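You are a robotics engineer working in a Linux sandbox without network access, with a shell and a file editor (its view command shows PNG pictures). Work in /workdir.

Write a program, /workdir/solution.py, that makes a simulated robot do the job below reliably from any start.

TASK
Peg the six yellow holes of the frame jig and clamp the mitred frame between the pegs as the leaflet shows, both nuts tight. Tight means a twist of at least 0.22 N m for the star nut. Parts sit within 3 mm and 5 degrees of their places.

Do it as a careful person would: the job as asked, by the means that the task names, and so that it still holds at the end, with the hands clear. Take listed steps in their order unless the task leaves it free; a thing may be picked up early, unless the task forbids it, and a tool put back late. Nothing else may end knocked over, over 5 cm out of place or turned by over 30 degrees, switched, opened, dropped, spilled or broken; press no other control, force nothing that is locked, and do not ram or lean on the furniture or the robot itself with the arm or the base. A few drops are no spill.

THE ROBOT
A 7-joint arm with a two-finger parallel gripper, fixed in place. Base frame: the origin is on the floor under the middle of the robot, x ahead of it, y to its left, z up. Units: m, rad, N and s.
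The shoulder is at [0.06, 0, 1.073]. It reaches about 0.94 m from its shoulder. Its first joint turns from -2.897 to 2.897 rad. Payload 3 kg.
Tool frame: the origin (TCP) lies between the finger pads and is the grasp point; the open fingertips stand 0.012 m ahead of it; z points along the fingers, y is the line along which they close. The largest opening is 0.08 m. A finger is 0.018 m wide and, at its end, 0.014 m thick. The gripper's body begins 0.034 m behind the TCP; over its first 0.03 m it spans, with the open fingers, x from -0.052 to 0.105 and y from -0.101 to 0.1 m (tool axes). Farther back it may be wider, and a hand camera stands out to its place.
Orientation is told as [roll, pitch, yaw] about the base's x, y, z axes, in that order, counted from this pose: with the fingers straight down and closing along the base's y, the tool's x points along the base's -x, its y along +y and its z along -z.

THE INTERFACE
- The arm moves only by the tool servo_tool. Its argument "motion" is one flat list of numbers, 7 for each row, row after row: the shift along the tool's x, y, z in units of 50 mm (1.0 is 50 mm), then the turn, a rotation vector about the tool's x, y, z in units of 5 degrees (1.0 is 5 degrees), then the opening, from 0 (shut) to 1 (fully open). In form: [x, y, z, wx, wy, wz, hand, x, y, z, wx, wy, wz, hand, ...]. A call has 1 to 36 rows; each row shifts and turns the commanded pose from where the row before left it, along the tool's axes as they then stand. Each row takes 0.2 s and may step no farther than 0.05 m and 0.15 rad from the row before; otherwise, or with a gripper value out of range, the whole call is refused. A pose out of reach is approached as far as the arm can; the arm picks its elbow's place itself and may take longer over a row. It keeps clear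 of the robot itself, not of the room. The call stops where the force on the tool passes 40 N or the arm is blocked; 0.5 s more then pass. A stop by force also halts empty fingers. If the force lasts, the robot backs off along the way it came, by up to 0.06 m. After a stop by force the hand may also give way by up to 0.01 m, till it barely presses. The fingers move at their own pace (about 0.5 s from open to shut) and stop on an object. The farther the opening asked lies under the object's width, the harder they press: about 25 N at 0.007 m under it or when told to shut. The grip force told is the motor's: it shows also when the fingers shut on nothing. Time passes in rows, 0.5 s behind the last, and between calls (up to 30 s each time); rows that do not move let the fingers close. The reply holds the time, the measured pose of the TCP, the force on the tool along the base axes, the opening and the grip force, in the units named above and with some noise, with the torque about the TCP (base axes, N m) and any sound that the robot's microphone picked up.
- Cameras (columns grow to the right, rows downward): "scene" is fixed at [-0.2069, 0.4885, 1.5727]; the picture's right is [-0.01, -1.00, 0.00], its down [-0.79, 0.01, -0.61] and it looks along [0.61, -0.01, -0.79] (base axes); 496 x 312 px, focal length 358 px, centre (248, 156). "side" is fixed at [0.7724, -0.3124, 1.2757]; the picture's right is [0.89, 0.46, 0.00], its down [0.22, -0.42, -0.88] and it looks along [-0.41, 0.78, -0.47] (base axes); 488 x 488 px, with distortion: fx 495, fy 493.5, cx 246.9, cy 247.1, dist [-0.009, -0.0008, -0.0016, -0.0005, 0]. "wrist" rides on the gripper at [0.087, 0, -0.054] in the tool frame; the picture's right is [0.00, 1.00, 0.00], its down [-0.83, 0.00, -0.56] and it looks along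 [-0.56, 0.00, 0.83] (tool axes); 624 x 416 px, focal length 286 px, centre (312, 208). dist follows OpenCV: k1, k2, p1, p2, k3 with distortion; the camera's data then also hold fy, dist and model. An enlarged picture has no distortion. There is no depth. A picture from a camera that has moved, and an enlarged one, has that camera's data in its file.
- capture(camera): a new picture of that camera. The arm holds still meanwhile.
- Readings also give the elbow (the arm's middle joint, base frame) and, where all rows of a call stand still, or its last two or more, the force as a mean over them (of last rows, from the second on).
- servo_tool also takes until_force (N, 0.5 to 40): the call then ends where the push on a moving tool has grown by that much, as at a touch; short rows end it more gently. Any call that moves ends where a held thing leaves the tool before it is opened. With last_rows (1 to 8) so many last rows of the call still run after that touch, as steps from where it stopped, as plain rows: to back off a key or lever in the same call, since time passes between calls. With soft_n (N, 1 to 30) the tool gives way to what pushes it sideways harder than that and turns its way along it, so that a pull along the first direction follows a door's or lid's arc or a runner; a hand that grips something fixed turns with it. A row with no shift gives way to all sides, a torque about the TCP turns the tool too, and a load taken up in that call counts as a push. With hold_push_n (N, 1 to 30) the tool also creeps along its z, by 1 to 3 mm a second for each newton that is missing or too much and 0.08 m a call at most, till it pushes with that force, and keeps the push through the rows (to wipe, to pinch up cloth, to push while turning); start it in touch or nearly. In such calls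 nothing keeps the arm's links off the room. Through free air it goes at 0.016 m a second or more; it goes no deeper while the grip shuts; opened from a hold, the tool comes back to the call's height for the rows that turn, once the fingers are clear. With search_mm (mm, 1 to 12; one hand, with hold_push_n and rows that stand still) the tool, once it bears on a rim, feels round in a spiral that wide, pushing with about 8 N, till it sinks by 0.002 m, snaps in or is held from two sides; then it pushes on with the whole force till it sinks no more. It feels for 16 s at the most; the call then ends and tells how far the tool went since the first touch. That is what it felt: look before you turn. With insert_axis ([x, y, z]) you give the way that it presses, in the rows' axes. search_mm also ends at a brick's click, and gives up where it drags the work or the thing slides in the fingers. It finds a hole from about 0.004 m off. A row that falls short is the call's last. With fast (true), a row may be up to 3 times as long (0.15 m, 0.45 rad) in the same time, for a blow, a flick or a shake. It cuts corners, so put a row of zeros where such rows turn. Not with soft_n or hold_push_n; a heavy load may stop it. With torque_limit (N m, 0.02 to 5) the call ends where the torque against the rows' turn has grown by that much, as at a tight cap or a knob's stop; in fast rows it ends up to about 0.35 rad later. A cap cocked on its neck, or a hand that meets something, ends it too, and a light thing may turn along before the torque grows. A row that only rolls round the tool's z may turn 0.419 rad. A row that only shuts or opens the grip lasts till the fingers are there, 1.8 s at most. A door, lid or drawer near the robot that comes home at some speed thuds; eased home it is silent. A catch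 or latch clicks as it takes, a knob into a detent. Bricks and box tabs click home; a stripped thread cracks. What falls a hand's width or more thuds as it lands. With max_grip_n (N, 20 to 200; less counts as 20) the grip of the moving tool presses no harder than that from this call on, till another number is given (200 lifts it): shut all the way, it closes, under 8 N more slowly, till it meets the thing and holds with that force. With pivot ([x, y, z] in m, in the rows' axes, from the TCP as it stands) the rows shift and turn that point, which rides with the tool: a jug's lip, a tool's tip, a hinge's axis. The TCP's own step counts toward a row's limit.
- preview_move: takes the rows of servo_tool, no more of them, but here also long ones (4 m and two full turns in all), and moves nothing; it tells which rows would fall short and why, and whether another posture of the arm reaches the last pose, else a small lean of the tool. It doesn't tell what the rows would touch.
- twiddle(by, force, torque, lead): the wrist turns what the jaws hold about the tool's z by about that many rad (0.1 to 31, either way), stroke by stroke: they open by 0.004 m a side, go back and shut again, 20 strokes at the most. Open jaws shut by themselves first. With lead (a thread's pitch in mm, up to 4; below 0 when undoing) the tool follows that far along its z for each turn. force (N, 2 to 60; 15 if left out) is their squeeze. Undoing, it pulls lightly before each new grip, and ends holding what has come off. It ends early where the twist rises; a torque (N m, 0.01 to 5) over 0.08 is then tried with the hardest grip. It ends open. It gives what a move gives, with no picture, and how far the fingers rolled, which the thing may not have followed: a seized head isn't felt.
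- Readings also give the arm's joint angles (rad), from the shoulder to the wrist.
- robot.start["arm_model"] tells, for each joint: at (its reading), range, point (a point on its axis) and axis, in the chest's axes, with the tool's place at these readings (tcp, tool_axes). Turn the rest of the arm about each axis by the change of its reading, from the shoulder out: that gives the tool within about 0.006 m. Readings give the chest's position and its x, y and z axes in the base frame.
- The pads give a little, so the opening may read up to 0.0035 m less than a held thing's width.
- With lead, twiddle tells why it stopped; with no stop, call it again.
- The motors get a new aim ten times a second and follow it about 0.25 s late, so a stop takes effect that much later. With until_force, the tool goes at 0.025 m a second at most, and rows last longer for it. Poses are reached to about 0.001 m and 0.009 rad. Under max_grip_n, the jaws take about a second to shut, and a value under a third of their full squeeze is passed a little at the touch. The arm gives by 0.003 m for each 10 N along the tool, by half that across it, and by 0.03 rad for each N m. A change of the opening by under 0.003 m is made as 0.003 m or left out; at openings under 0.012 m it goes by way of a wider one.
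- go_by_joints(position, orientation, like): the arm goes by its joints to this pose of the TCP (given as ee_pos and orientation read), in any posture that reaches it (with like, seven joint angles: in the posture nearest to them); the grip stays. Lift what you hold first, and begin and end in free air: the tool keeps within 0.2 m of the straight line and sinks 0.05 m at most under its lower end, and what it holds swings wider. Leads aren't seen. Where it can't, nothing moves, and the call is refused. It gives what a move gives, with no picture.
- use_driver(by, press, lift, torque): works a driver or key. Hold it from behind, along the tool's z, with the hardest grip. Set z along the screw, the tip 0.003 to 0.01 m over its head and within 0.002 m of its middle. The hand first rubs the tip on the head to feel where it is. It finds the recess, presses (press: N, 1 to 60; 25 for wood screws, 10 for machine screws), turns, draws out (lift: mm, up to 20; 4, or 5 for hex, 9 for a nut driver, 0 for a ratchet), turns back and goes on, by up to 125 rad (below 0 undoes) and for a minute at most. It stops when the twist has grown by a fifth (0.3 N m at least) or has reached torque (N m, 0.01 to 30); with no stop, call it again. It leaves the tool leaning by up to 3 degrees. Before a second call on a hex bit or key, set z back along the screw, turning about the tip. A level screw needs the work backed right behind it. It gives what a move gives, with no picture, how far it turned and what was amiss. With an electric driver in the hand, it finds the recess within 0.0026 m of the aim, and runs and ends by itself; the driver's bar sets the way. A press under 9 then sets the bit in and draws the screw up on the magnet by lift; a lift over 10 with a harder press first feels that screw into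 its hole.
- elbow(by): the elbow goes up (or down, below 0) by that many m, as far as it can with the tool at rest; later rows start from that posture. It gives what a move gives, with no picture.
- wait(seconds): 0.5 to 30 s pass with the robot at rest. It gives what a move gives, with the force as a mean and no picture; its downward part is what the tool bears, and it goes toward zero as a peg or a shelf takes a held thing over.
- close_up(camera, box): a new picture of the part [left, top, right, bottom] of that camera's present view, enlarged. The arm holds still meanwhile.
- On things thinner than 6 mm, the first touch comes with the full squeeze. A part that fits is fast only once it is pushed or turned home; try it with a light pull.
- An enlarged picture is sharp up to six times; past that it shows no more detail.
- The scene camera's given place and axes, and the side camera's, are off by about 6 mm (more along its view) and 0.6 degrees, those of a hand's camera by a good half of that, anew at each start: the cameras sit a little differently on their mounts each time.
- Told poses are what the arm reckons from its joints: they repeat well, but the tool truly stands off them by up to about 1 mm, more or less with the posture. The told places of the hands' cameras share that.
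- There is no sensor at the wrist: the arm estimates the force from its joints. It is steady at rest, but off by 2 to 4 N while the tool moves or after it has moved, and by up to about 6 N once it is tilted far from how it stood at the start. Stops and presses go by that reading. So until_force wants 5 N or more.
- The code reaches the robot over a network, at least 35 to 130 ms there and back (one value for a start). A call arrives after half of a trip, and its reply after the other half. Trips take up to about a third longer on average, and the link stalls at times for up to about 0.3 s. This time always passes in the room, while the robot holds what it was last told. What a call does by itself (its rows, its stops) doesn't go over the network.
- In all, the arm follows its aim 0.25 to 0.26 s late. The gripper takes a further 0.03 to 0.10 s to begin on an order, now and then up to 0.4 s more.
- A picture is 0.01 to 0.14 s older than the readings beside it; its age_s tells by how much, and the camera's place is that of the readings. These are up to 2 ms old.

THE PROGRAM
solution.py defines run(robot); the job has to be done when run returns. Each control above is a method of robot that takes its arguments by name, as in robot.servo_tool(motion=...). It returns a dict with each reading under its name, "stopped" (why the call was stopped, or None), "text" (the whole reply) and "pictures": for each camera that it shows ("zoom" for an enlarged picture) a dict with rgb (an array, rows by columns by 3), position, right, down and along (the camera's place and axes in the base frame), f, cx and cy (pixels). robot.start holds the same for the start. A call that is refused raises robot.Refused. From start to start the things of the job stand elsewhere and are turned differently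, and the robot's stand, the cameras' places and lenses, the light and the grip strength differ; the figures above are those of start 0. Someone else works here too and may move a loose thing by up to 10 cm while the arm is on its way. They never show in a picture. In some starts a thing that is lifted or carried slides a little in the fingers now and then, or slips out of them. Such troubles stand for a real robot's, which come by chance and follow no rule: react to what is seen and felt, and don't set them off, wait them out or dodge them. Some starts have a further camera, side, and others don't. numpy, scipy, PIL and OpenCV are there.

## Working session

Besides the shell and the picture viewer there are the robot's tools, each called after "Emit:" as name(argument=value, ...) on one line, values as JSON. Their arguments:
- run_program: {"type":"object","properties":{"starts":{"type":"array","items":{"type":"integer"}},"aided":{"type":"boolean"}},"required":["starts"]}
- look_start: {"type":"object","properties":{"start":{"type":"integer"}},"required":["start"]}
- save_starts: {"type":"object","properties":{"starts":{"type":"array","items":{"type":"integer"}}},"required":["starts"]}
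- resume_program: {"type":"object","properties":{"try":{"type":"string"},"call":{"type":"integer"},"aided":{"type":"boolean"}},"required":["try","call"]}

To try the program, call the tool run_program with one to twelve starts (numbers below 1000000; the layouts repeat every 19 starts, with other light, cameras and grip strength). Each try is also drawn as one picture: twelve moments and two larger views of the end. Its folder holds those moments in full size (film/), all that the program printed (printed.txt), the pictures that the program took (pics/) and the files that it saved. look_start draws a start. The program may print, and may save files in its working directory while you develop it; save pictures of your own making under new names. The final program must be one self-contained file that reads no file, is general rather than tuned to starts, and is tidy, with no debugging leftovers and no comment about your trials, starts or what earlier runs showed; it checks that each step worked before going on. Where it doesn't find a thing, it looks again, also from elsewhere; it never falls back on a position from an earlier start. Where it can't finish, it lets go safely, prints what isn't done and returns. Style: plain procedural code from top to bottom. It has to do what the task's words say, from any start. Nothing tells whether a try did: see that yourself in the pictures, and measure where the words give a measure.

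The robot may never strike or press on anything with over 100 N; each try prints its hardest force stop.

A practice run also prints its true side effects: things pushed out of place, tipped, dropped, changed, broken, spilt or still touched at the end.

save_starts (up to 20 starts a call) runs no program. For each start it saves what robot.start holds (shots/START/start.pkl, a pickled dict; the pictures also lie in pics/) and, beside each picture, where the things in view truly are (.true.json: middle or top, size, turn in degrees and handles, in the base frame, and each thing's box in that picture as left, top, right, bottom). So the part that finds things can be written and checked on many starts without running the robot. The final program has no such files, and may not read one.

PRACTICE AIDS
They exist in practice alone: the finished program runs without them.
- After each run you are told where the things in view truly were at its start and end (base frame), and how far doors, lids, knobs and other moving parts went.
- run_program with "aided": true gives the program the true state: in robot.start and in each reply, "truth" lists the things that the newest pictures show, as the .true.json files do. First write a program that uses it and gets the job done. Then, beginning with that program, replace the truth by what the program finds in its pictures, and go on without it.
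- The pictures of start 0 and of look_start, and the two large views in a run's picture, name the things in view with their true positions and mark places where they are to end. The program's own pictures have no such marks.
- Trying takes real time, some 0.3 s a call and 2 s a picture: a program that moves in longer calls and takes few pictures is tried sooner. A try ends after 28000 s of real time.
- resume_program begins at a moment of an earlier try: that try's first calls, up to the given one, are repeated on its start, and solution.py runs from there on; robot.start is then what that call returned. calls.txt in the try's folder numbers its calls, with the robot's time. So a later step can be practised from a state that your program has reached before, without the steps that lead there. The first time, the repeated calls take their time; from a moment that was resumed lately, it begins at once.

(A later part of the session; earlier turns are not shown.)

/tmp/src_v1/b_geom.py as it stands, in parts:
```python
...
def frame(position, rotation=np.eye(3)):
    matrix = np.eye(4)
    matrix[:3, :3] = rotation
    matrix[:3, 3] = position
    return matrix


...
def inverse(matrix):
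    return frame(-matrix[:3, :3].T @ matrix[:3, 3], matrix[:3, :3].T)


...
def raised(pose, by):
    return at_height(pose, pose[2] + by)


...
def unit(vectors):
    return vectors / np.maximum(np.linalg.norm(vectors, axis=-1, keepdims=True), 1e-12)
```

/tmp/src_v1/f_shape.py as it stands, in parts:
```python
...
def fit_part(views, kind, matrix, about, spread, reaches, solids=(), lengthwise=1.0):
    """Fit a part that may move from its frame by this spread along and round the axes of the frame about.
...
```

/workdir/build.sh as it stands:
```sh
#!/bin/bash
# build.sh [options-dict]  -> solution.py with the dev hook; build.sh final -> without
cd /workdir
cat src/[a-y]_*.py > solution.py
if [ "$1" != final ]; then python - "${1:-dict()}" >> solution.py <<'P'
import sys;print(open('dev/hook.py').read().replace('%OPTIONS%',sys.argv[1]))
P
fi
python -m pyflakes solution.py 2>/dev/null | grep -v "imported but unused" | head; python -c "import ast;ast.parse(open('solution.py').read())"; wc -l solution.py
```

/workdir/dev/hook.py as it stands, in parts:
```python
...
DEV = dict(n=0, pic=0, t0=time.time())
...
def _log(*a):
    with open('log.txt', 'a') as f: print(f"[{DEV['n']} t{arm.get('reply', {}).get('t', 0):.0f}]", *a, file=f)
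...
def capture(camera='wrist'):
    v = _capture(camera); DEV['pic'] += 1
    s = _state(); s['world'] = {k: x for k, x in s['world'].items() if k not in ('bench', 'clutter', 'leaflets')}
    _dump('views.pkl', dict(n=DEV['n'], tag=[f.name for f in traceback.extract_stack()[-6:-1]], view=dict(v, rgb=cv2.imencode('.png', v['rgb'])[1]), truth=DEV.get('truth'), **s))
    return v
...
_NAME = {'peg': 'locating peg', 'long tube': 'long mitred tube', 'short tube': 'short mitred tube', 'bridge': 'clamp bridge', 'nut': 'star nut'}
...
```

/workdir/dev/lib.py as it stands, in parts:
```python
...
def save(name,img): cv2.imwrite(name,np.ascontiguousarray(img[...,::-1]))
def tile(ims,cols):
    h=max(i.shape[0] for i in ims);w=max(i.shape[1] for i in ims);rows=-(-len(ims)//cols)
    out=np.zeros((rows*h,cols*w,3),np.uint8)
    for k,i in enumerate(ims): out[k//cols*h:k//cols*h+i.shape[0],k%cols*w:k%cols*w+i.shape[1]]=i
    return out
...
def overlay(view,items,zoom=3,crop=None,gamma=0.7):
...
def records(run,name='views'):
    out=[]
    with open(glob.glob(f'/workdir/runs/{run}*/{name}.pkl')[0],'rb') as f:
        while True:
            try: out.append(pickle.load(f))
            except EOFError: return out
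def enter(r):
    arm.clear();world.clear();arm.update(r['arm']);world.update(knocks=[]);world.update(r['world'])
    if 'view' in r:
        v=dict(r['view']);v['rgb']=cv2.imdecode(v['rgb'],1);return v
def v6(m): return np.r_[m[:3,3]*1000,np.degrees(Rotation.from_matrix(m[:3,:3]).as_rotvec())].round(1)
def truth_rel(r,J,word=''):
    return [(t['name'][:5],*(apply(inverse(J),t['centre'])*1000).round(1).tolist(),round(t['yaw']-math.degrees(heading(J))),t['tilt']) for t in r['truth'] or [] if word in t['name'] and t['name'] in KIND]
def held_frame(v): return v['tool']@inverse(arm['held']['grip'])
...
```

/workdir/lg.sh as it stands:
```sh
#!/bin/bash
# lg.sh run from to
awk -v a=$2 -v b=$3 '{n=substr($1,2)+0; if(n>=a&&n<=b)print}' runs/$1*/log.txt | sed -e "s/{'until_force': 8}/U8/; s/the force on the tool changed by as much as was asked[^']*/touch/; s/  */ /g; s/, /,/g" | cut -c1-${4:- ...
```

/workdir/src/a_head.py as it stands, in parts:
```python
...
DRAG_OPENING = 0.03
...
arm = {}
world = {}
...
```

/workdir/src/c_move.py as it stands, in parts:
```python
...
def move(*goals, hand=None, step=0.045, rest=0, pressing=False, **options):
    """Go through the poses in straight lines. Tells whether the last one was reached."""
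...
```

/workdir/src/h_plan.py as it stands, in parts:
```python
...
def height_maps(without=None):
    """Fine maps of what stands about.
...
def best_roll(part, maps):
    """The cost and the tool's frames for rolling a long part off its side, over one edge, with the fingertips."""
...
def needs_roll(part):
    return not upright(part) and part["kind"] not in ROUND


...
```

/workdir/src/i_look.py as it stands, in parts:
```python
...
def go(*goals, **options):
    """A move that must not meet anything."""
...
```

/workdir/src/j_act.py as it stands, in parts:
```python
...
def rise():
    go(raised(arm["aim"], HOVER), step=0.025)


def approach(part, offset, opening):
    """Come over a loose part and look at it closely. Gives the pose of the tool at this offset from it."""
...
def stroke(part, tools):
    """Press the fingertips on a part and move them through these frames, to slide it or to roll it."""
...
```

Emit:
resume_program(try="011_start2", call=94, aided=true)

```text
start 2: the program ran to its end; ended at 253 s after 95 calls; force stops 2, the hardest at 40 N; side effects: none; picture: runs/012_start2/film.png
truly, at the start (base frame, m): locating peg middle [0.262, 0.523, 0.772], turned -45.0 degrees; locating peg middle [0.296, 0.557, 0.772], turned -45.0 degrees; locating peg middle [0.33, 0.591, 0.772], turned -45.0 degrees; locating peg middle [0.363, 0.625, 0.772], turned -45.0 degrees; locating peg middle [0.397, 0.659, 0.772], turned -45.0 degrees; locating peg middle [0.431, 0.693, 0.772], turned -45.0 degrees; long mitred tube middle [0.355, 0.688, 0.75], turned 46.0 degrees; long mitred tube middle [0.298, 0.714, 0.75], turned 30.0 degrees; short mitred tube middle [0.372, 0.358, 0.75], turned 160.0 degrees; short mitred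 tube middle [0.202, 0.612, 0.75], turned 107.0 degrees; clamp bridge middle [0.69, 0.478, 0.748], turned -42.0 degrees; clamp bridge middle [0.648, 0.566, 0.748], turned 35.0 degrees; star nut middle [0.596, 0.331, 0.751], turned -62.0 degrees; star nut middle [0.664, 0.252, 0.751], turned -58.0 degrees; left fixture clamp lever middle [0.782, 0.06, 0.892], turned to 98.0 degrees (shut 0.0, open 98.0); pointed upright middle [0.695, 0.186, 0.752], turned -45.0 degrees
truly, at the end (base frame, m): locating peg middle [0.41, 0.467, 0.788], turned -34.0 degrees; locating peg middle [0.446, 0.573, 0.788], turned -45.0 degrees; locating peg middle [0.552, 0.396, 0.788], turned -44.0 degrees; locating peg middle [0.587, 0.502, 0.788], turned -45.0 degrees; locating peg middle [0.516, 0.573, 0.788], turned -45.0 degrees; locating peg middle [0.481, 0.396, 0.788], turned -59.0 degrees; long mitred tube middle [0.536, 0.521, 0.79], turned 135.0 degrees; long mitred tube middle [0.462, 0.448, 0.79], turned -45.0 degrees; short mitred tube middle [0.372, 0.358, 0.75], turned 160.0 degrees; short mitred tube middle [0.202, 0.612, 0.75], turned 107.0 degrees; clamp bridge middle [0.69, 0.478, 0.748], turned -42.0 degrees; clamp bridge middle [0.648, 0.566, 0.748], turned 35.0 degrees; star nut middle [0.596, 0.331, 0.751], turned -62.0 degrees; star nut middle [0.664, 0.252, 0.751], turned -58.0 degrees; leaflet middle [0.714, 0.746, 0.873], turned -52.0 degrees; pointed upright middle [0.695, 0.186, 0.752], turned -45.0 degrees
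truly, parts that move: left fixture clamp lever turns from 0 (shut) to 98 (open) degrees: 98 at the start, 98 to 98 on the way, 98 at the end; left fixture clamp plunger slides from -1 (shut) to 14 (open) mm: 12.1 at the start, 12.1 to 12.1 on the way, 12.1 at the end
Trying again: the long tube slipped out of the fingers.
Trying again: the long tube would not go into its place.
```

```bash
cd /workdir && grep -v "     " runs/012_start2/log.txt | cut -c1-200; ./lg.sh 012 108 118
```

```text
[94 t122] NEXT long tube real 118
[94 t122] PICK long tube (-303.5 20.7 -31.3 0 0 75.5) grip (0 0 7 0 6.9 0) 0.036000000000000004
[96 t125] CONFIRM long tube True (0.2 0.8 -0.3 0 0 0) 0.88 [0.86 1.  ]
[101 t131] TROUBLE the long tube slipped out of the fingers
[101 t131] LOOK AGAIN
[107 t140] FOUND long tube (-306.7 21.4 -30.4 0 0 75.3) 1.0 true [-1.2  1.   0.5] tilt 0
[107 t140] REVIEW missing [] 3.5s
[107 t140] NEXT long tube real 140
[107 t140] PICK long tube (-306.7 21.4 -30.4 0 0 75.3) grip (0 0 7 0 0 0) 0.036000000000000004
[109 t146] CONFIRM long tube True (0.4 0.2 -0.6 0 0 -0.2) 0.84 [0.8 1. ]
[115 t155] HOLD long tube (-0.3 0 0 0 0 0) fits 1 0.98 0.98 jig (-0.7 -0.1 -0.2 0.1 -0.1 0.1) part (0.5 -52.5 59.9 0 0.2 0) true [-1.7  0.6 -2.5] tilt 0
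[118 t158] HOLD long tube (0 0 0 0 0 0) fits 1 0.9 0.9 jig (-1 0.1 -0.4 -0.1 -0.1 0.2) part (0.6 -51.3 13.1 0.1 0.2 -0.2) true [-1.8  0.4 -2.6] tilt 0
[121 t161] HOLD long tube (-0.1 0 0 0 0 -0.1) fits 1 0.9 0.9 jig (-0.8 0 -0.6 0 -0.1 0) part (0.6 -51.7 60.9 0.1 0.2 0) true [-1.   0.3 -3.1] tilt 0
[125 t164] HOLD long tube (0.3 -0.1 0 0 0 0) fits 1 0.89 0.89 jig (-0.8 0.1 -0.4 -0.1 -0.1 0.2) part (0.4 -51.8 13.1 0.5 -0.2 -0.2) true [-1.6 -0.4 -2.7] tilt 0
[128 t168] HOLD long tube (-0.4 0 0 0 -0.1 -0.1) fits 1 0.81 0.81 jig (-0.6 -0.1 -0.4 0 -0.1 0) part (0.2 -51.6 61.3 0 0.1 -0.2) true [-0.8  0.3 -2.8] tilt 1
[132 t171] HOLD long tube (0.7 -0.1 0 0 0.1 0.1) fits 1 0.9 0.9 jig (-1.1 0.2 -0.2 -0.1 -0.1 0.2) part (1.1 -52.2 12.8 0.2 0.4 -0.2) true [-1.4  0.6 -2.6] tilt 0
[135 t174] HOLD long tube (-0.1 -0.1 -6.3 0 -1.2 -0.1) fits 51 0.14 0.99 jig (-0.7 0 -0.5 0 -0.1 0) part (0.7 -52.1 54.5 0 -0.9 -0.1) true [-1.8 -0.1  3.1] tilt 3
[135 t174] TROUBLE the long tube would not go into its place
[135 t174] PUT long tube (175 -150 -30 0 0 0)
[137 t178] HOLD long tube (0 0 0 0 0 -0.1) fits 1 0.97 0.97 jig (0 0 0 0 0 0) part (175 -150.5 20.4 0 -0.5 -0.1) true [-2.   0.6  3.7] tilt 2
[141 t184] LOOK AGAIN
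[147 t193] REVIEW missing [] 0.2s
[147 t193] NEXT long tube real 208
[147 t193] PICK long tube (175.1 -150.2 -30.2 0 0 -0.6) grip (0 0 7 0 0 0) 0.036000000000000004
[149 t195] CONFIRM long tube True (0.6 -0.1 -0.4 0 0 -0.2) 0.94 [0.96 1.  ]
[155 t203] HOLD long tube (0.2 -0.1 0 0 0 0) fits 1 0.98 0.98 jig (-0.7 0 -0.3 0 -0.1 0) part (1 -52.5 59.6 -0.2 0 -0.3) true [-2.2  0.5  0.9] tilt 0
[159 t208] HOLD long tube (0 -0.1 0 0 0 0) fits 1 0.9 0.9 jig (-1.2 0 -0.5 -0.1 0 0.2) part (0.9 -51.4 10.4 -0.1 -0.1 0.1) true [-1.9  0.7  1.1] tilt 0
[162 t210] CHECK long tube 0 True (0.7 0.6 -0.5 0 0 0) 0.82 true [0.2 1.6 0.5] tilt 0
[162 t210] NEXT long tube real 234
[162 t210] STROKE long tube (-245.4 42.8 -31.1 0 0 90.6) (-245.4 42.8 -9.1 180 1 0) (-265.4 42.5 -9.1 180 1 0)
[164 t217] CONFIRM long tube True (-0.3 1 -0.1 0 0 0.1) 0.69 [0.85 1.  ]
[168 t223] LOOK AGAIN
[174 t232] FOUND long tube (-255.5 104.5 -30.7 0 0 91.1) 1.0 true [-1.3  1.7  0.8] tilt 0
[174 t232] REVIEW missing [] 2.8s
[174 t232] NEXT long tube real 261
[174 t232] PICK long tube (-255.5 104.5 -30.7 0 0 91.1) grip (-4 0 7 0 -6.9 0) 0.036000000000000004
[176 t237] CONFIRM long tube True (0 0.5 -0.6 0 0 -0.1) 0.86 [0.86 1.  ]
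[182 t246] HOLD long tube (0.1 -0.1 0.1 0 0.1 0) fits 1 0.92 0.92 jig (-0.4 0.3 -1.2 0 0 0) part (0.2 51.8 60.7 -0.1 0 -179.7) true [ 0.7 -0.4  1.5] tilt 1
[186 t250] HOLD long tube (-0.3 0 -0.1 0 0 0) fits 1 0.99 0.99 jig (-0.5 0.2 -0.4 0 0.1 0.1) part (0.4 52.9 9.3 -0.1 0.2 179.9) true [ 1.4 -0.2  1.2] tilt 0
[189 t252] CHECK long tube 1 True (-1.1 -1.4 -0.2 0 0 -0.4) 0.65 true [0.  1.4 0.5] tilt 0
[189 t252] NEXT short tube real 291
[189 t252] END real 291
[108 t140] servo 7 [0.2987,0.7151,0.8065] [-0.004,0.0,0.525] F [1.4,1.3,-0.6] T [-0.19,0.21,0.09] o 0.0364 
[109 t146] CONFIRM long tube True (0.4 0.2 -0.6 0 0 -0.2) 0.84 [0.8 1. ]
[110 t146] servo 1 [0.2986,0.7151,0.7959] [-0.004,0.0,0.525] F [1.4,-0.8,-1.4] T [0.02,0.26,-0.08] o 0.0364 
[111 t147] servo 8 U8 [0.2986,0.7154,0.7555] [0.0,-0.005,0.517] F [1.6,-0.3,-0.6] T [0.01,0.3,0.08] o 0.0364 
[112 t149] servo 1 [0.2987,0.7154,0.7556] [0.0,-0.005,0.518] F [1.8,0.8,-1.8] T [-0.05,0.25,0.12] o 0.0199 
[113 t150] servo 3 [0.2986,0.715,0.8057] [0.0,-0.005,0.517] F [0.6,0.4,-2.9] T [0.04,0.2,0.13] o 0.0199 
[114 t151] servo 17 [0.4622,0.4449,0.8462] [0.002,-0.002,-0.787] F [0.0,-1.0,-2.8] T [0.18,-0.08,0.06] o 0.0196 
[115 t155] HOLD long tube (-0.3 0 0 0 0 0) fits 1 0.98 0.98 jig (-0.7 -0.1 -0.2 0.1 -0.1 0.1) part (0.5 -52.5 59.9 0 0.2 0) true [-1.7 0.6 -2.5] tilt 0
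[116 t155] servo 1 [0.4628,0.4467,0.8363] [0.002,-0.002,-0.787] F [1.8,0.6,-3.2] T [-0.1,0.05,0.09] o 0.0196 
[117 t156] servo 8 U8 [0.4634,0.446,0.7993] [0.0,-0.002,-0.787] F [-1.2,1.2,-0.2] T [-0.2,-0.1,0.01] o 0.0196 {'stopped': "stopped in row 8: touch's line,as far along as the tool got"} 
[118 t158] HOLD long tube (0 0 0 0 0 0) fits 1 0.9 0.9 jig (-1 0.1 -0.4 -0.1 -0.1 0.2) part (0.6 -51.3 13.1 0.1 0.2 -0.2) true [-1.8 0.4 -2.6] tilt 0
```

```bash
cd /workdir && ./lg.sh 012 163 169; cat > dev/v4.py <<'E'
exec(open('dev/lib.py').read())
RR=records('012');ims=[]
for r in RR:
    if r['n'] in (164,170): v=enter(r);print(r['n'],truth_rel(r,world['jig'],'long'));ims.append(overlay(v,[(p['kind'],p['frame']) for p in world['parts'] if p['kind']=='long tube' and p['seat'] is None],1))
    if r['n'] in (115,155): v=enter(r);ims.append(overlay(v,[('long tube',held_frame(v))],1))
save('v.png',tile(ims,2))
E
python dev/v4.py
```

```text
[163 t210] servo 31 [0.3558,0.686,0.8208] [0.002,0.0,2.368] F [1.2,0.9,-0.9] T [-0.05,0.15,0.06] o 0.0297 {'stops so far': '1,the hardest at 40 N'} 
[164 t217] CONFIRM long tube True (-0.3 1 -0.1 0 0 0.1) 0.69 [0.85 1. ]
[165 t217] servo 1 [0.3553,0.6864,0.8111] [0.002,0.0,2.367] F [0.2,0.6,-0.6] T [0.04,-0.04,-0.2] o 0.0297 {'stops so far': '1,the hardest at 40 N'} 
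[166 t218] servo 10 U8 [0.3551,0.6874,0.7708] [0.002,0.002,2.368] F [0.4,-1.2,0.6] T [0.06,0.09,0.03] o 0.0297 {'stopped': "stopped in row 10: touch's line,as far along as the tool got",'stops so far': '1,the h
[167 t221] servo 4 [0.3504,0.6922,0.7711] [0.002,0.002,2.368] F [1.1,0.5,-0.6] T [0.04,0.27,-0.06] o 0.0297 {'stopped': 'stopped in row 4: the force on the tool passed its limit at 40 N (the readings are from a
[168 t222] servo 3 [0.3507,0.692,0.8214] [0.002,0.0,2.367] F [1.9,-0.2,-1.7] T [0.15,0.25,0.1] o 0.0297 {'stops so far': '2,the hardest at 40 N'} 
[168 t223] LOOK AGAIN
[169 t223] servo 11 [0.3392,0.6633,0.9589] [0.002,0.249,1.17] F [-0.5,0.0,-1.0] T [-0.06,-0.01,0.21] o 0.0801 {'stops so far': '2,the hardest at 40 N'} 
164 [('long ', -247.6, 42.6, -29.9, 91, 0), ('long ', -2.0, -50.7, 10.1, 0, 0)]
170 [('long ', -257.7, 104.8, -29.9, 91, 0), ('long ', -2.0, -50.7, 10.1, 0, 0)]
```

View /workdir/v.png

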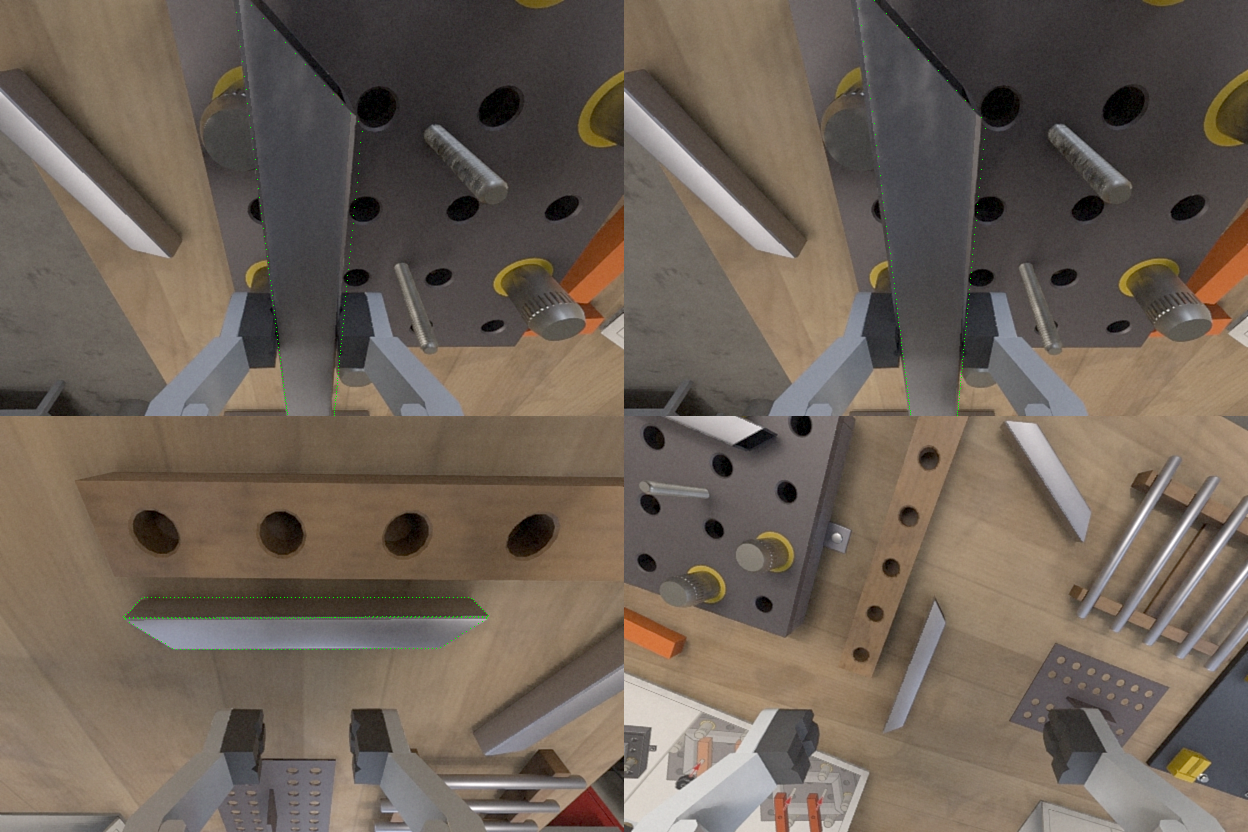

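```bash
cd /workdir && grep -n "passed its limit" runs/01[012]*/log.txt | grep -v 011_start4 | cut -c1-190; ./lg.sh 012 133 135 260
cat > dev/do_roll.py <<'E'
for kind in ('short tube','short tube','bridge','bridge','bridge'):
    _p=min((p for p in world['parts'] if p['kind']==kind),key=lambda p:best_roll(p,height_maps(p))[0]-5*needs_roll(p))
    _c,_t=best_roll(_p,height_maps(_p));_log('ROLL',_c)
    stroke(_p,_t)
raise SystemExit
E
./build.sh "dict(resume=('011_start2',94),do=open('/workdir/dev/do_roll.py').read())"
```

```text
runs/012_start2/log.txt:72:[158 t206]     servo 1  [0.4631, 0.4461, 0.7965] [-0.003, -0.002, -0.783] F [1.7, 1.1, -2.6] T [0.07, 0.2, 0.13] o 0.0199 {'stopped': 'stopped in row 1: the force 
runs/012_start2/log.txt:83:[167 t221]     servo 4  [0.3504, 0.6922, 0.7711] [0.002, 0.002, 2.368] F [1.1, 0.5, -0.6] T [0.04, 0.27, -0.06] o 0.0297 {'stopped': 'stopped in row 4: the force o
[133 t171] servo 3 [0.4615,0.4441,0.8453] [-0.002,-0.002,-0.787] F [0.8,0.0,-1.8] T [0.0,0.23,0.12] o 0.0196 
[134 t173] servo 6 [0.4626,0.4457,0.8468] [0.0,-0.002,-0.787] F [0.9,-0.9,-2.1] T [0.11,0.22,0.02] o 0.0196 
[135 t174] HOLD long tube (-0.1 -0.1 -6.3 0 -1.2 -0.1) fits 51 0.14 0.99 jig (-0.7 0 -0.5 0 -0.1 0) part (0.7 -52.1 54.5 0 -0.9 -0.1) true [-1.8 -0.1 3.1] tilt 3
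[135 t174] TROUBLE the long tube would not go into its place
[135 t174] PUT long tube (175 -150 -30 0 0 0)
1645 solution.py
```

Emit:
resume_program(try="011_start2", call=94, aided=true)

```text
start 2: the program ran to its end; ended at 164 s after 24 calls; force stops 1, the hardest at 40 N; side effects: none; picture: runs/013_start2/film.png
truly, at the start (base frame, m): locating peg middle [0.262, 0.523, 0.772], turned -45.0 degrees; locating peg middle [0.296, 0.557, 0.772], turned -45.0 degrees; locating peg middle [0.33, 0.591, 0.772], turned -45.0 degrees; locating peg middle [0.363, 0.625, 0.772], turned -45.0 degrees; locating peg middle [0.397, 0.659, 0.772], turned -45.0 degrees; locating peg middle [0.431, 0.693, 0.772], turned -45.0 degrees; long mitred tube middle [0.355, 0.688, 0.75], turned 46.0 degrees; long mitred tube middle [0.298, 0.714, 0.75], turned 30.0 degrees; short mitred tube middle [0.372, 0.358, 0.75], turned 160.0 degrees; short mitred tube middle [0.202, 0.612, 0.75], turned 107.0 degrees; clamp bridge middle [0.69, 0.478, 0.748], turned -42.0 degrees; clamp bridge middle [0.648, 0.566, 0.748], turned 35.0 degrees; star nut middle [0.596, 0.331, 0.751], turned -62.0 degrees; star nut middle [0.664, 0.252, 0.751], turned -58.0 degrees; left fixture clamp lever middle [0.782, 0.06, 0.892], turned to 98.0 degrees (shut 0.0, open 98.0); pointed upright middle [0.695, 0.186, 0.752], turned -45.0 degrees
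truly, at the end (base frame, m): locating peg middle [0.41, 0.467, 0.788], turned -45.0 degrees; locating peg middle [0.446, 0.573, 0.788], turned -45.0 degrees; locating peg middle [0.552, 0.396, 0.788], turned -44.0 degrees; locating peg middle [0.587, 0.502, 0.788], turned -45.0 degrees; locating peg middle [0.516, 0.573, 0.788], turned -45.0 degrees; locating peg middle [0.481, 0.396, 0.788], turned -45.0 degrees; long mitred tube middle [0.355, 0.688, 0.75], turned 46.0 degrees; long mitred tube middle [0.298, 0.714, 0.75], turned 30.0 degrees; short mitred tube middle [0.376, 0.369, 0.75], turned 160.0 degrees; short mitred tube middle [0.2, 0.611, 0.75], turned 107.0 degrees; clamp bridge middle [0.69, 0.478, 0.748], turned -42.0 degrees; clamp bridge middle [0.648, 0.566, 0.748], turned 35.0 degrees; star nut middle [0.596, 0.331, 0.751], turned -62.0 degrees; star nut middle [0.664, 0.252, 0.751], turned -58.0 degrees; grill rod middle [0.159, 0.689, 0.76], turned 45.0 degrees; grill rod middle [0.131, 0.718, 0.76], turned 45.0 degrees
truly, parts that move: left fixture clamp lever turns from 0 (shut) to 98 (open) degrees: 98 at the start, 98 to 98 on the way, 98 at the end
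      ~~~~~~^^^^^^^^^
  File "solution.py", line 1603, in _snap
    if DEV.get('do'): exec(DEV.pop('do'), globals())
                      ~~~~^^^^^^^^^^^^^^^^^^^^^^^^^^
  File "<string>", line 4, in <module>
  File "solution.py", line 1594, in g
    c = before(*a, **k) if before else None
        ~~~~~~^^^^^^^^^
  File "solution.py", line 1608, in <lambda>
    _wrap('stroke', lambda p, t: _log('STROKE', p['kind'], _rel(p['frame']), _rel(t[0]), _rel(t[-1])))
                                                                                  ~^^^
TypeError: 'NoneType' object is not subscriptable
```

```bash
cd /workdir && ./lg.sh 013 94 120 250 | grep -v "^ \|File" | head -32; grep "passed its limit" runs/013_start2/log.txt | sed 's/.*stopped/stopped/' ; ./lg.sh 012 156 158 420
```

```text
[94 t122] NEXT long tube real 1
[94 t122] ROLL 0.1538461595773697
[94 t122] STROKE short tube (-0.3 -178.9 -29.7 0 0 -155.5) (-4.4 -169.8 -7.7 151.4 -97.4 0) (-13.9 -149.1 -10.6 151.4 -97.4 0)
[95 t122] servo 4 [0.3754,0.3655,0.8227] [0.003,0.0,1.213] F [1.4,-1.4,0.0] T [0.28,0.3,0.15] o 0.0304 
[96 t123] CONFIRM short tube True (-0.7 -0.4 -0.3 0 0 1.1) 0.8 [0.9 1. ]
[97 t123] servo 1 [0.3761,0.3663,0.8119] [0.005,0.004,1.229] F [1.2,0.9,0.2] T [0.01,0.28,-0.02] o 0.0304 
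[98 t124] servo 10 U8 [0.3764,0.3663,0.7716] [-0.002,0.0,1.229] F [-0.3,0.9,-0.3] T [-0.12,0.04,0.05] o 0.0304 {'stopped': 'stopped in row 10: the force on the tool passed its limit at 40 N (the readings are from after the stop); the commanded pose i
[99 t127] servo 9 [0.3847,0.3877,0.7666] [-0.002,-0.002,1.229] F [0.5,0.3,0.1] T [-0.28,0.12,0.14] o 0.0304 {'stops so far': '1,the hardest at 40 N'} 
[100 t129] servo 3 [0.3842,0.387,0.8161] [-0.002,-0.002,1.227] F [-0.3,1.3,-0.6] T [-0.19,0.07,0.02] o 0.0304 {'stops so far': '1,the hardest at 40 N'} 
[100 t130] LOOK AGAIN
[101 t130] servo 5 [0.3773,0.379,0.962] [-0.002,0.346,0.876] F [0.6,1.3,-0.8] T [-0.14,0.2,0.28] o 0.0798 {'stops so far': '1,the hardest at 40 N'} 
[103 t132] servo 8 [0.3862,0.3773,0.9612] [0.005,0.351,1.772] F [1.9,0.2,-1.0] T [-0.02,0.38,-0.02] o 0.0798 {'stops so far': '1,the hardest at 40 N'} 
[105 t134] servo 15 [0.3741,0.3866,0.9609] [0.0,0.353,-0.03] F [-0.3,-0.7,-0.4] T [0.0,0.12,0.02] o 0.0798 {'stops so far': '1,the hardest at 40 N'} 
[106 t138] CONFIRM bridge True (0.2 1.3 0 0 0 -0.1) 0.99 [1. 1.]
[106 t138] CONFIRM bridge True (-0.8 0.2 0 0 0 -0.3) 0.98 [1. 1.]
[106 t138] CONFIRM long tube True (1 0.7 0 0 0 -0.2) 0.95 [1. 1.]
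[106 t138] CONFIRM nut True (-0.2 -0.1 0 0 0 -3.2) 0.97 [0.93 1. ]
[106 t138] FOUND short tube (-5.1 -167.9 -30.2 88.5 19.4 19.4) 0.0 true [-0.7 1.4 0.3] tilt 90
[106 t138] REVIEW missing [] 2.7s
[106 t138] ROLL 0.1600000113248825
[106 t138] STROKE short tube (-299.6 -119.6 -30.4 0 0 152.6) (-304.2 -128.5 -8.4 153.8 93.6 0) (-314.6 -148.7 -11.3 153.8 93.6 0)
[107 t138] servo 28 [0.1939,0.607,0.8205] [0.005,0.002,-2.84] F [-0.9,-0.9,-0.9] T [0.07,-0.01,0.03] o 0.0304 {'stops so far': '1,the hardest at 40 N'} 
[108 t147] CONFIRM short tube True (0.3 0.1 0 0 0 -1) 0.78 [0.96 1. ]
[109 t147] servo 1 [0.1937,0.607,0.8111] [0.005,0.002,-2.852] F [1.0,0.7,0.4] T [-0.06,0.0,0.01] o 0.0304 {'stops so far': '1,the hardest at 40 N'} 
[110 t148] servo 10 U8 [0.193,0.6076,0.7712] [0.005,0.002,-2.85] F [0.0,-1.0,0.9] T [0.06,0.0,0.13] o 0.0301 {'stopped': "stopped in row 10: touch's line,as far along as the tool got",'stops so far': '1,the hardest at 40 N'} 
[111 t150] servo 9 [0.1711,0.6009,0.7658] [0.005,0.002,-2.85] F [1.8,0.0,0.6] T [0.08,0.05,0.06] o 0.0304 {'stops so far': '1,the hardest at 40 N'} 
[112 t153] servo 3 [0.1714,0.6006,0.8158] [0.005,0.002,-2.85] F [0.0,-0.8,-1.8] T [-0.04,0.02,0.09] o 0.0304 {'stops so far': '1,the hardest at 40 N'} 
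[112 t154] LOOK AGAIN
[113 t154] servo 17 [0.1694,0.5903,0.9613] [0.0,0.349,1.387] F [1.6,1.0,-1.8] T [-0.17,0.25,-0.02] o 0.0798 {'stops so far': '1,the hardest at 40 N'} 
[115 t158] servo 8 [0.178,0.5922,0.9616] [0.0,0.351,2.288] F [0.8,-1.7,-1.0] T [0.2,0.12,-0.01] o 0.0798 {'stops so far': '1,the hardest at 40 N'} 
[117 t160] servo 15 [0.1628,0.5959,0.9615] [0.004,0.348,0.491] F [1.3,1.2,-1.3] T [-0.08,0.25,-0.06] o 0.0798 {'stops so far': '1,the hardest at 40 N'} 
[118 t164] CONFIRM short tube True (0.2 0 0 0 -0.2 0) 0.93 [0.99 1. ]
stopped in row 10: the force on the tool passed its limit at 40 N (the readings are from after the stop); the commanded pose is now the measured one', 'stops so far': '1, the hardest at 40 N'} 
[156 t203] servo 1 [0.4636,0.4466,0.8356] [-0.002,-0.002,-0.783] F [1.7,1.4,-2.5] T [-0.2,0.25,0.02] o 0.0199 
[157 t204] servo 8 U8 [0.4628,0.4466,0.7959] [-0.002,-0.002,-0.783] F [-0.3,1.1,-1.2] T [-0.16,0.04,0.07] o 0.0199 
[158 t206] servo 1 [0.4631,0.4461,0.7965] [-0.003,-0.002,-0.783] F [1.7,1.1,-2.6] T [0.07,0.2,0.13] o 0.0199 {'stopped': 'stopped in row 1: the force on the tool passed its limit at 40 N (the readings are from after the stop); the commanded pose is now the measured one','stops so far': '1,the hardest at 40 N'} 
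```

```bash
cd /workdir && cat > dev/do_roll.py <<'E'
def _try(kind,x,back,push):
    p=min((p for p in world['parts'] if p['kind']==kind),key=lambda p:abs((inverse(world['jig'])@p['frame'])[0,3]-x))
    c,t=best_roll(p,height_maps(p));way=unit((t[-1]-t[0])[:3,3]*[1,1,0]);t0=frame(-back*way)@t[0]
    pose=approach(p,inverse(p['frame'])@t0,DRAG_OPENING);F=p['frame']
    go(raised(pose,0.004),rest=1)
    def tr():
        capture();T=min((t for t in DEV['truth'] if t['name']==_NAME[kind]),key=lambda t:np.linalg.norm(t['centre']-F[:3,3]))
        _log('STEP',kind,'tcp',round((arm['pose']-pose)[:3]@way*1000,1),round((arm['pose']-pose)[2]*1000,1),'part',round((T['centre']-F[:3,3])@way*1000,1),round((T['centre']-F[:3,3])[2]*1000,1),T['tilt'],'F',round(arm['reply']['contact_force']@way,1),arm['reply']['contact_force'][2],arm['reply']['stopped'] or '')
    move(rest=8,hold_push_n=push,pressing=True);tr()
    for k in range(7):
        move(arm['aim']+np.r_[0.004*way,0,0,0],step=0.002,hold_push_n=push,pressing=True);tr()
    arm['aim']=arm['pose'].copy();rise();tr()
_try('short tube',-0.3,0.003,10)
_try('short tube',0,0.0,10)
raise SystemExit
E
./build.sh "dict(resume=('011_start2',94),do=open('/workdir/dev/do_roll.py').read())"
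```

```text
1645 solution.py
```

Emit:
resume_program(try="011_start2", call=94, aided=true)

```text
start 2: the program ran to its end; ended at 160 s after 45 calls; force stops 1, the hardest at 40 N; side effects: none; picture: runs/014_start2/film.png
truly, at the start (base frame, m): locating peg middle [0.262, 0.523, 0.772], turned -45.0 degrees; locating peg middle [0.296, 0.557, 0.772], turned -45.0 degrees; locating peg middle [0.33, 0.591, 0.772], turned -45.0 degrees; locating peg middle [0.363, 0.625, 0.772], turned -45.0 degrees; locating peg middle [0.397, 0.659, 0.772], turned -45.0 degrees; locating peg middle [0.431, 0.693, 0.772], turned -45.0 degrees; long mitred tube middle [0.355, 0.688, 0.75], turned 46.0 degrees; long mitred tube middle [0.298, 0.714, 0.75], turned 30.0 degrees; short mitred tube middle [0.372, 0.358, 0.75], turned 160.0 degrees; short mitred tube middle [0.202, 0.612, 0.75], turned 107.0 degrees; clamp bridge middle [0.69, 0.478, 0.748], turned -42.0 degrees; clamp bridge middle [0.648, 0.566, 0.748], turned 35.0 degrees; star nut middle [0.596, 0.331, 0.751], turned -62.0 degrees; star nut middle [0.664, 0.252, 0.751], turned -58.0 degrees; left fixture clamp lever middle [0.782, 0.06, 0.892], turned to 98.0 degrees (shut 0.0, open 98.0); pointed upright middle [0.695, 0.186, 0.752], turned -45.0 degrees
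truly, at the end (base frame, m): locating peg middle [0.41, 0.467, 0.788], turned -45.0 degrees; locating peg middle [0.446, 0.573, 0.788], turned -45.0 degrees; locating peg middle [0.552, 0.396, 0.788], turned -44.0 degrees; locating peg middle [0.587, 0.502, 0.788], turned -45.0 degrees; locating peg middle [0.516, 0.573, 0.788], turned -45.0 degrees; locating peg middle [0.481, 0.396, 0.788], turned -45.0 degrees; long mitred tube middle [0.355, 0.688, 0.75], turned 46.0 degrees; long mitred tube middle [0.298, 0.714, 0.75], turned 30.0 degrees; short mitred tube middle [0.369, 0.349, 0.75], turned 160.0 degrees; short mitred tube middle [0.177, 0.607, 0.75], turned 107.0 degrees; clamp bridge middle [0.69, 0.478, 0.748], turned -42.0 degrees; clamp bridge middle [0.648, 0.566, 0.748], turned 35.0 degrees; star nut middle [0.596, 0.331, 0.751], turned -62.0 degrees; star nut middle [0.664, 0.252, 0.751], turned -58.0 degrees; pointed upright middle [0.695, 0.186, 0.752], turned -45.0 degrees; grill rod middle [0.159, 0.689, 0.76], turned 45.0 degrees
truly, parts that move: left fixture clamp lever turns from 0 (shut) to 98 (open) degrees: 98 at the start, 98 to 98 on the way, 98 at the end
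```

```bash
cd /workdir && grep "STEP" runs/014*/log.txt | cut -c1-150; grep hold_push runs/014*/log.txt | head -2 | cut -c1-400
```

```text
[100 t130] STEP short tube tcp 0.1 -0.6 part 0.6 0.4 0 F -1.3 9.0 
[102 t131] STEP short tube tcp 0.6 -0.5 part 1.6 0.4 1 F -5.9 10.3 
[104 t132] STEP short tube tcp 5.4 -0.5 part 6.6 0.4 1 F -4.9 10.1 
[106 t134] STEP short tube tcp 9.4 -0.5 part 9.8 0.4 0 F -5.3 10.3 
[108 t135] STEP short tube tcp 13.2 -0.5 part 13.9 0.4 0 F -5.3 10.2 
[110 t136] STEP short tube tcp 18.1 -0.6 part 19.0 0.4 0 F -2.2 9.9 
[112 t138] STEP short tube tcp 21.6 -0.5 part 22.1 0.4 0 F -2.5 10.5 
[114 t139] STEP short tube tcp 25.7 -0.5 part 26.2 0.4 0 F -3.8 9.1 
[117 t141] STEP short tube tcp 25.4 49.9 part 26.2 0.4 0 F 0.2 -1.0 
[123 t150] STEP short tube tcp 0.8 -0.4 part 1.3 0.1 0 F -1.4 9.7 
[125 t151] STEP short tube tcp 4.6 0.5 part 3.2 1.1 12 F -1.7 9.4 
[127 t152] STEP short tube tcp 9.9 0.7 part 6.3 2.1 26 F -0.1 11.8 
[129 t153] STEP short tube tcp 13.7 -0.1 part 8.6 3.1 36 F 2.8 6.8 
[131 t155] STEP short tube tcp 16.2 -6.7 part -8.2 0.1 0 F 0.7 -1.8 
[133 t156] STEP short tube tcp 19.7 -20.1 part -8.2 0.1 0 F 0.3 0.3 
[135 t157] STEP short tube tcp 22.2 -20.3 part -8.2 0.1 0 F 1.6 2.5 stopped in row 3: the force on the tool passed its limit at 40 N (the readings are
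[137 t158] STEP short tube tcp 23.9 -20.4 part -8.2 0.1 0 F -5.2 8.9 
[139 t160] STEP short tube tcp 24.8 26.8 part -8.2 0.1 0 F 0.1 -1.3 
[99 t128]     servo 8 {'hold_push_n': 10} [0.1962, 0.6097, 0.771] [0.004, 0.005, -2.85] F [1.8, -1.5, 9.0] T [-0.38, 0.17, 0.17] o 0.0308  
[101 t130]     servo 3 {'hold_push_n': 10} [0.1958, 0.6095, 0.7711] [0.002, 0.011, -2.85] F [5.9, 1.0, 10.3] T [-0.39, 0.01, 0.28] o 0.0308  
```

```bash
cd /workdir && cat > dev/v5.py <<'E'
exec(open('dev/lib.py').read())
for run in sys.argv[1:]:
  last=None
  for r in records(run):
    if 'look_at_hold' in r['tag'] and 'tube' in r['arm']['held']['kind']:
        v=enter(r);p=arm['held'];k=p['kind'];G=p['grip'];about=v['tool'];out=[]
        for lw,sz in ((0.005,0.0007),(0.1,0.002),(0.4,0.003)):
            m,s,_=fit_part([v],k,about@inverse(G),about,[0.002,0.0004,sz,0.003,0.01 if lw<0.01 else 0.03,0.003],(7,4,2),lengthwise=lw)
            d=v6(G@inverse(about)@m);ends=fit_part([v],k,m,m,[1e-6]*6,(2,),(),0)[1]
            out.append(f'x{d[0]:5.1f} z{d[2]:5.1f} p{d[4]:4.1f} s{s:.2f}/{ends:.2f}')
        print(run[:3]+run[-1],r['n'],k[0],' | '.join(out))
E
python dev/v5.py 010 011_start1 011_start3 012
```

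```text
0100 116 l x -0.2 z  0.5 p-0.6 s0.93/1.00 | x -0.7 z  1.1 p-0.5 s0.89/1.00 | x -0.7 z  1.0 p-0.3 s0.81/0.94
0100 120 l x -0.2 z -0.0 p 0.0 s0.50/0.50 | x -0.4 z  2.2 p-0.8 s0.94/1.00 | x -0.5 z  1.5 p-0.1 s0.83/0.63
0100 134 l x  0.5 z  0.1 p-0.0 s1.00/1.00 | x  0.3 z  0.1 p 0.2 s0.96/1.00 | x -0.2 z -2.9 p 0.2 s0.97/1.00
0100 138 l x -0.1 z  0.0 p-0.0 s0.98/1.00 | x -0.1 z  2.2 p-0.5 s1.00/1.00 | x -0.2 z  2.4 p-0.3 s0.99/1.00
0100 142 l x -0.1 z  0.0 p-0.0 s0.98/1.00 | x  0.2 z  2.2 p-0.5 s1.00/1.00 | x  0.2 z  2.7 p-0.0 s1.00/1.00
0100 155 s x -1.4 z -0.4 p 0.1 s0.92/0.92 | x -1.1 z -1.3 p-0.8 s0.90/0.92 | x -1.1 z -1.4 p-0.9 s0.93/0.94
0100 159 s x -0.1 z  0.4 p 0.0 s0.89/0.89 | x -0.8 z  2.2 p 1.7 s0.95/0.94 | x -0.8 z  2.3 p 1.7 s0.96/0.94
0100 164 s x -0.1 z  0.8 p-0.2 s0.90/0.91 | x -0.4 z  1.8 p 0.7 s0.92/0.91 | x -0.4 z  1.9 p 0.8 s0.93/0.88
0100 179 s x  1.1 z  1.2 p-0.4 s0.92/0.92 | x  1.3 z  1.3 p-0.4 s0.90/0.91 | x  1.2 z  1.3 p-0.4 s0.87/0.91
0100 183 s x  0.9 z  0.4 p-0.0 s0.74/0.74 | x  4.9 z  2.5 p-1.3 s0.91/0.93 | x  4.8 z  2.5 p-1.3 s0.88/0.93
0100 188 s x -0.3 z -0.3 p-0.3 s0.15/0.17 | x -0.2 z -0.4 p-0.7 s0.18/0.18 | x -0.1 z  0.3 p 0.0 s0.16/0.15
0100 193 s x -0.3 z  0.1 p 0.0 s0.47/0.47 | x -0.4 z  0.2 p 0.2 s0.47/0.47 | x -0.4 z  0.2 p 0.2 s0.47/0.47
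0100 198 s x -0.4 z  0.2 p-0.0 s0.21/0.21 | x -0.2 z  0.3 p 0.0 s0.21/0.20 | x -0.1 z  0.4 p 0.0 s0.21/0.20
0100 203 s x  0.1 z  0.0 p 0.1 s0.18/0.18 | x  0.2 z  0.5 p 0.6 s0.17/0.18 | x  0.3 z  0.5 p 0.6 s0.17/0.18
0100 224 s x  0.3 z  0.3 p-0.1 s0.93/0.93 | x  0.3 z -0.0 p-0.6 s0.87/0.93 | x  0.4 z -1.2 p-2.1 s0.94/0.93
0100 228 s x  0.3 z  0.2 p 0.2 s0.83/0.83 | x -0.3 z  2.1 p 2.1 s0.95/0.95 | x -0.3 z  2.0 p 2.1 s0.95/0.95
0100 233 s x -0.2 z  1.1 p-0.2 s0.96/0.96 | x -0.3 z  1.8 p 0.6 s0.94/0.96 | x -0.3 z  1.8 p 0.7 s0.93/0.96
0111 104 l x -0.2 z -0.0 p 0.1 s0.99/1.00 | x -0.2 z -1.4 p 0.0 s1.00/1.00 | x -0.2 z -1.6 p 0.2 s1.00/1.00
0111 108 l x -0.3 z -0.0 p 0.0 s0.99/1.00 | x -0.3 z -1.3 p-0.2 s0.98/1.00 | x -0.3 z -1.6 p 0.1 s0.97/1.00
0111 119 l x -0.4 z  0.0 p 0.0 s1.00/1.00 | x -0.4 z  0.1 p 0.1 s0.95/1.00 | x -0.5 z  0.0 p 0.0 s0.91/1.00
0111 123 l x -0.0 z  0.0 p 0.0 s0.99/1.00 | x -0.6 z -1.9 p 0.6 s0.99/1.00 | x -0.6 z -2.4 p 0.1 s0.99/1.00
0111 134 s x  1.0 z  0.5 p-0.2 s0.96/0.96 | x  1.1 z  0.5 p-0.3 s0.93/0.96 | x  0.5 z -0.3 p-0.7 s0.87/0.93
0111 139 s x  0.2 z -0.0 p-0.1 s0.35/0.35 | x  0.3 z -0.3 p-0.3 s0.42/0.38 | x -2.1 z -1.4 p-0.2 s0.50/0.36
0111 150 s x -1.0 z  0.8 p-0.2 s0.79/0.80 | x -0.8 z  1.3 p 0.3 s0.98/0.94 | x -0.8 z  1.3 p 0.3 s0.94/0.94
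0111 155 s x -0.1 z  0.1 p-0.0 s0.99/1.00 | x  0.5 z -0.1 p 0.4 s0.98/1.00 | x  0.5 z -0.2 p 0.4 s0.94/1.00
0113 104 l x -0.5 z -0.0 p 0.1 s0.92/0.93 | x -0.3 z -1.6 p 0.1 s0.86/0.92 | x -0.4 z -1.9 p 0.4 s0.80/0.92
0113 108 l x -0.6 z -0.0 p 0.1 s0.91/0.93 | x -0.3 z -1.6 p-0.1 s0.91/1.00 | x -0.4 z -2.0 p 0.1 s0.82/1.00
0113 119 l x  0.7 z -0.1 p 0.2 s0.98/1.00 | x  0.7 z  0.4 p 0.5 s0.80/1.00 | x  1.3 z  0.5 p-0.1 s0.61/1.00
0113 123 l x  0.5 z -0.1 p 0.1 s0.98/1.00 | x  0.6 z  0.3 p-0.1 s0.80/1.00 | x  0.6 z -0.3 p-0.5 s0.58/1.00
0113 134 s x -0.0 z  0.1 p-0.1 s0.96/0.96 | x  0.0 z  0.1 p-0.1 s0.94/0.96 | x -0.5 z -1.1 p-0.9 s0.87/0.96
0113 139 s x -0.1 z -0.0 p-0.1 s0.38/0.38 | x -0.0 z -0.1 p-0.2 s0.39/0.39 | x -2.5 z -1.5 p-0.4 s0.44/0.35
0113 150 s x  0.0 z  0.4 p 0.5 s0.72/0.72 | x -2.7 z  1.3 p 1.7 s0.80/0.82 | x -4.2 z  3.5 p 0.7 s0.76/0.75
0113 162 s x  0.6 z -0.0 p 0.1 s0.99/1.00 | x  0.6 z -1.4 p-0.6 s1.00/1.00 | x  0.6 z -1.5 p-0.6 s1.00/1.00
0113 167 s x -0.3 z -0.0 p-0.0 s0.99/1.00 | x -0.1 z -1.8 p-0.8 s0.99/0.98 | x -0.0 z -1.9 p-0.9 s1.00/0.98
0122 115 l x -0.4 z  0.0 p-0.0 s0.98/1.00 | x -0.4 z  0.6 p-0.3 s0.77/0.98 | x -0.6 z -2.6 p-0.3 s0.91/1.00
0122 118 l x  0.0 z  0.0 p-0.0 s0.90/0.91 | x -0.0 z  0.2 p 0.1 s0.77/0.91 | x -0.3 z -3.6 p 0.3 s0.95/1.00
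0122 121 l x -0.1 z  0.0 p-0.0 s0.90/0.91 | x -0.1 z -0.1 p-0.4 s0.76/0.91 | x -0.3 z -2.9 p-0.3 s0.96/1.00
0122 125 l x  0.3 z  0.0 p 0.0 s0.89/0.91 | x  0.8 z -1.0 p-0.2 s0.81/0.92 | x  0.6 z -4.8 p-0.1 s0.96/1.00
0122 128 l x -0.4 z -0.0 p-0.1 s0.72/0.82 | x -0.1 z -0.2 p-0.9 s0.75/0.82 | x -0.4 z -3.6 p-0.3 s0.90/0.91
0122 132 l x  0.7 z  0.0 p 0.1 s0.90/0.92 | x  0.9 z -1.6 p 0.7 s0.80/0.92 | x  0.8 z -3.1 p 0.9 s0.74/0.92
0122 135 l x -0.3 z -0.0 p-0.0 s0.26/0.23 | x -0.1 z -0.9 p-1.0 s0.35/0.31 | x  0.3 z -3.3 p-2.3 s0.77/0.30
0122 137 l x -0.0 z -0.0 p-0.0 s0.97/0.92 | x -0.4 z  0.8 p-1.1 s0.89/0.91 | x -0.9 z  3.4 p-1.5 s0.97/0.91
0122 155 l x  0.2 z  0.0 p-0.0 s0.98/1.00 | x -0.0 z -0.5 p-0.7 s0.98/1.00 | x -0.0 z -0.4 p-0.7 s0.97/1.00
0122 159 l x -0.0 z  0.0 p 0.0 s0.90/0.91 | x -0.3 z -1.3 p-0.1 s0.98/1.00 | x -0.3 z -1.5 p 0.0 s0.97/1.00
0122 182 l x  0.1 z  0.1 p 0.1 s0.92/0.92 | x -0.1 z -0.2 p 0.2 s0.91/1.00 | x -0.2 z -0.9 p 0.8 s0.89/0.72
0122 186 l x -0.3 z -0.1 p 0.0 s0.99/1.00 | x  0.1 z -1.2 p-0.5 s0.92/1.00 | x -0.0 z -1.9 p 0.1 s0.84/0.78
```

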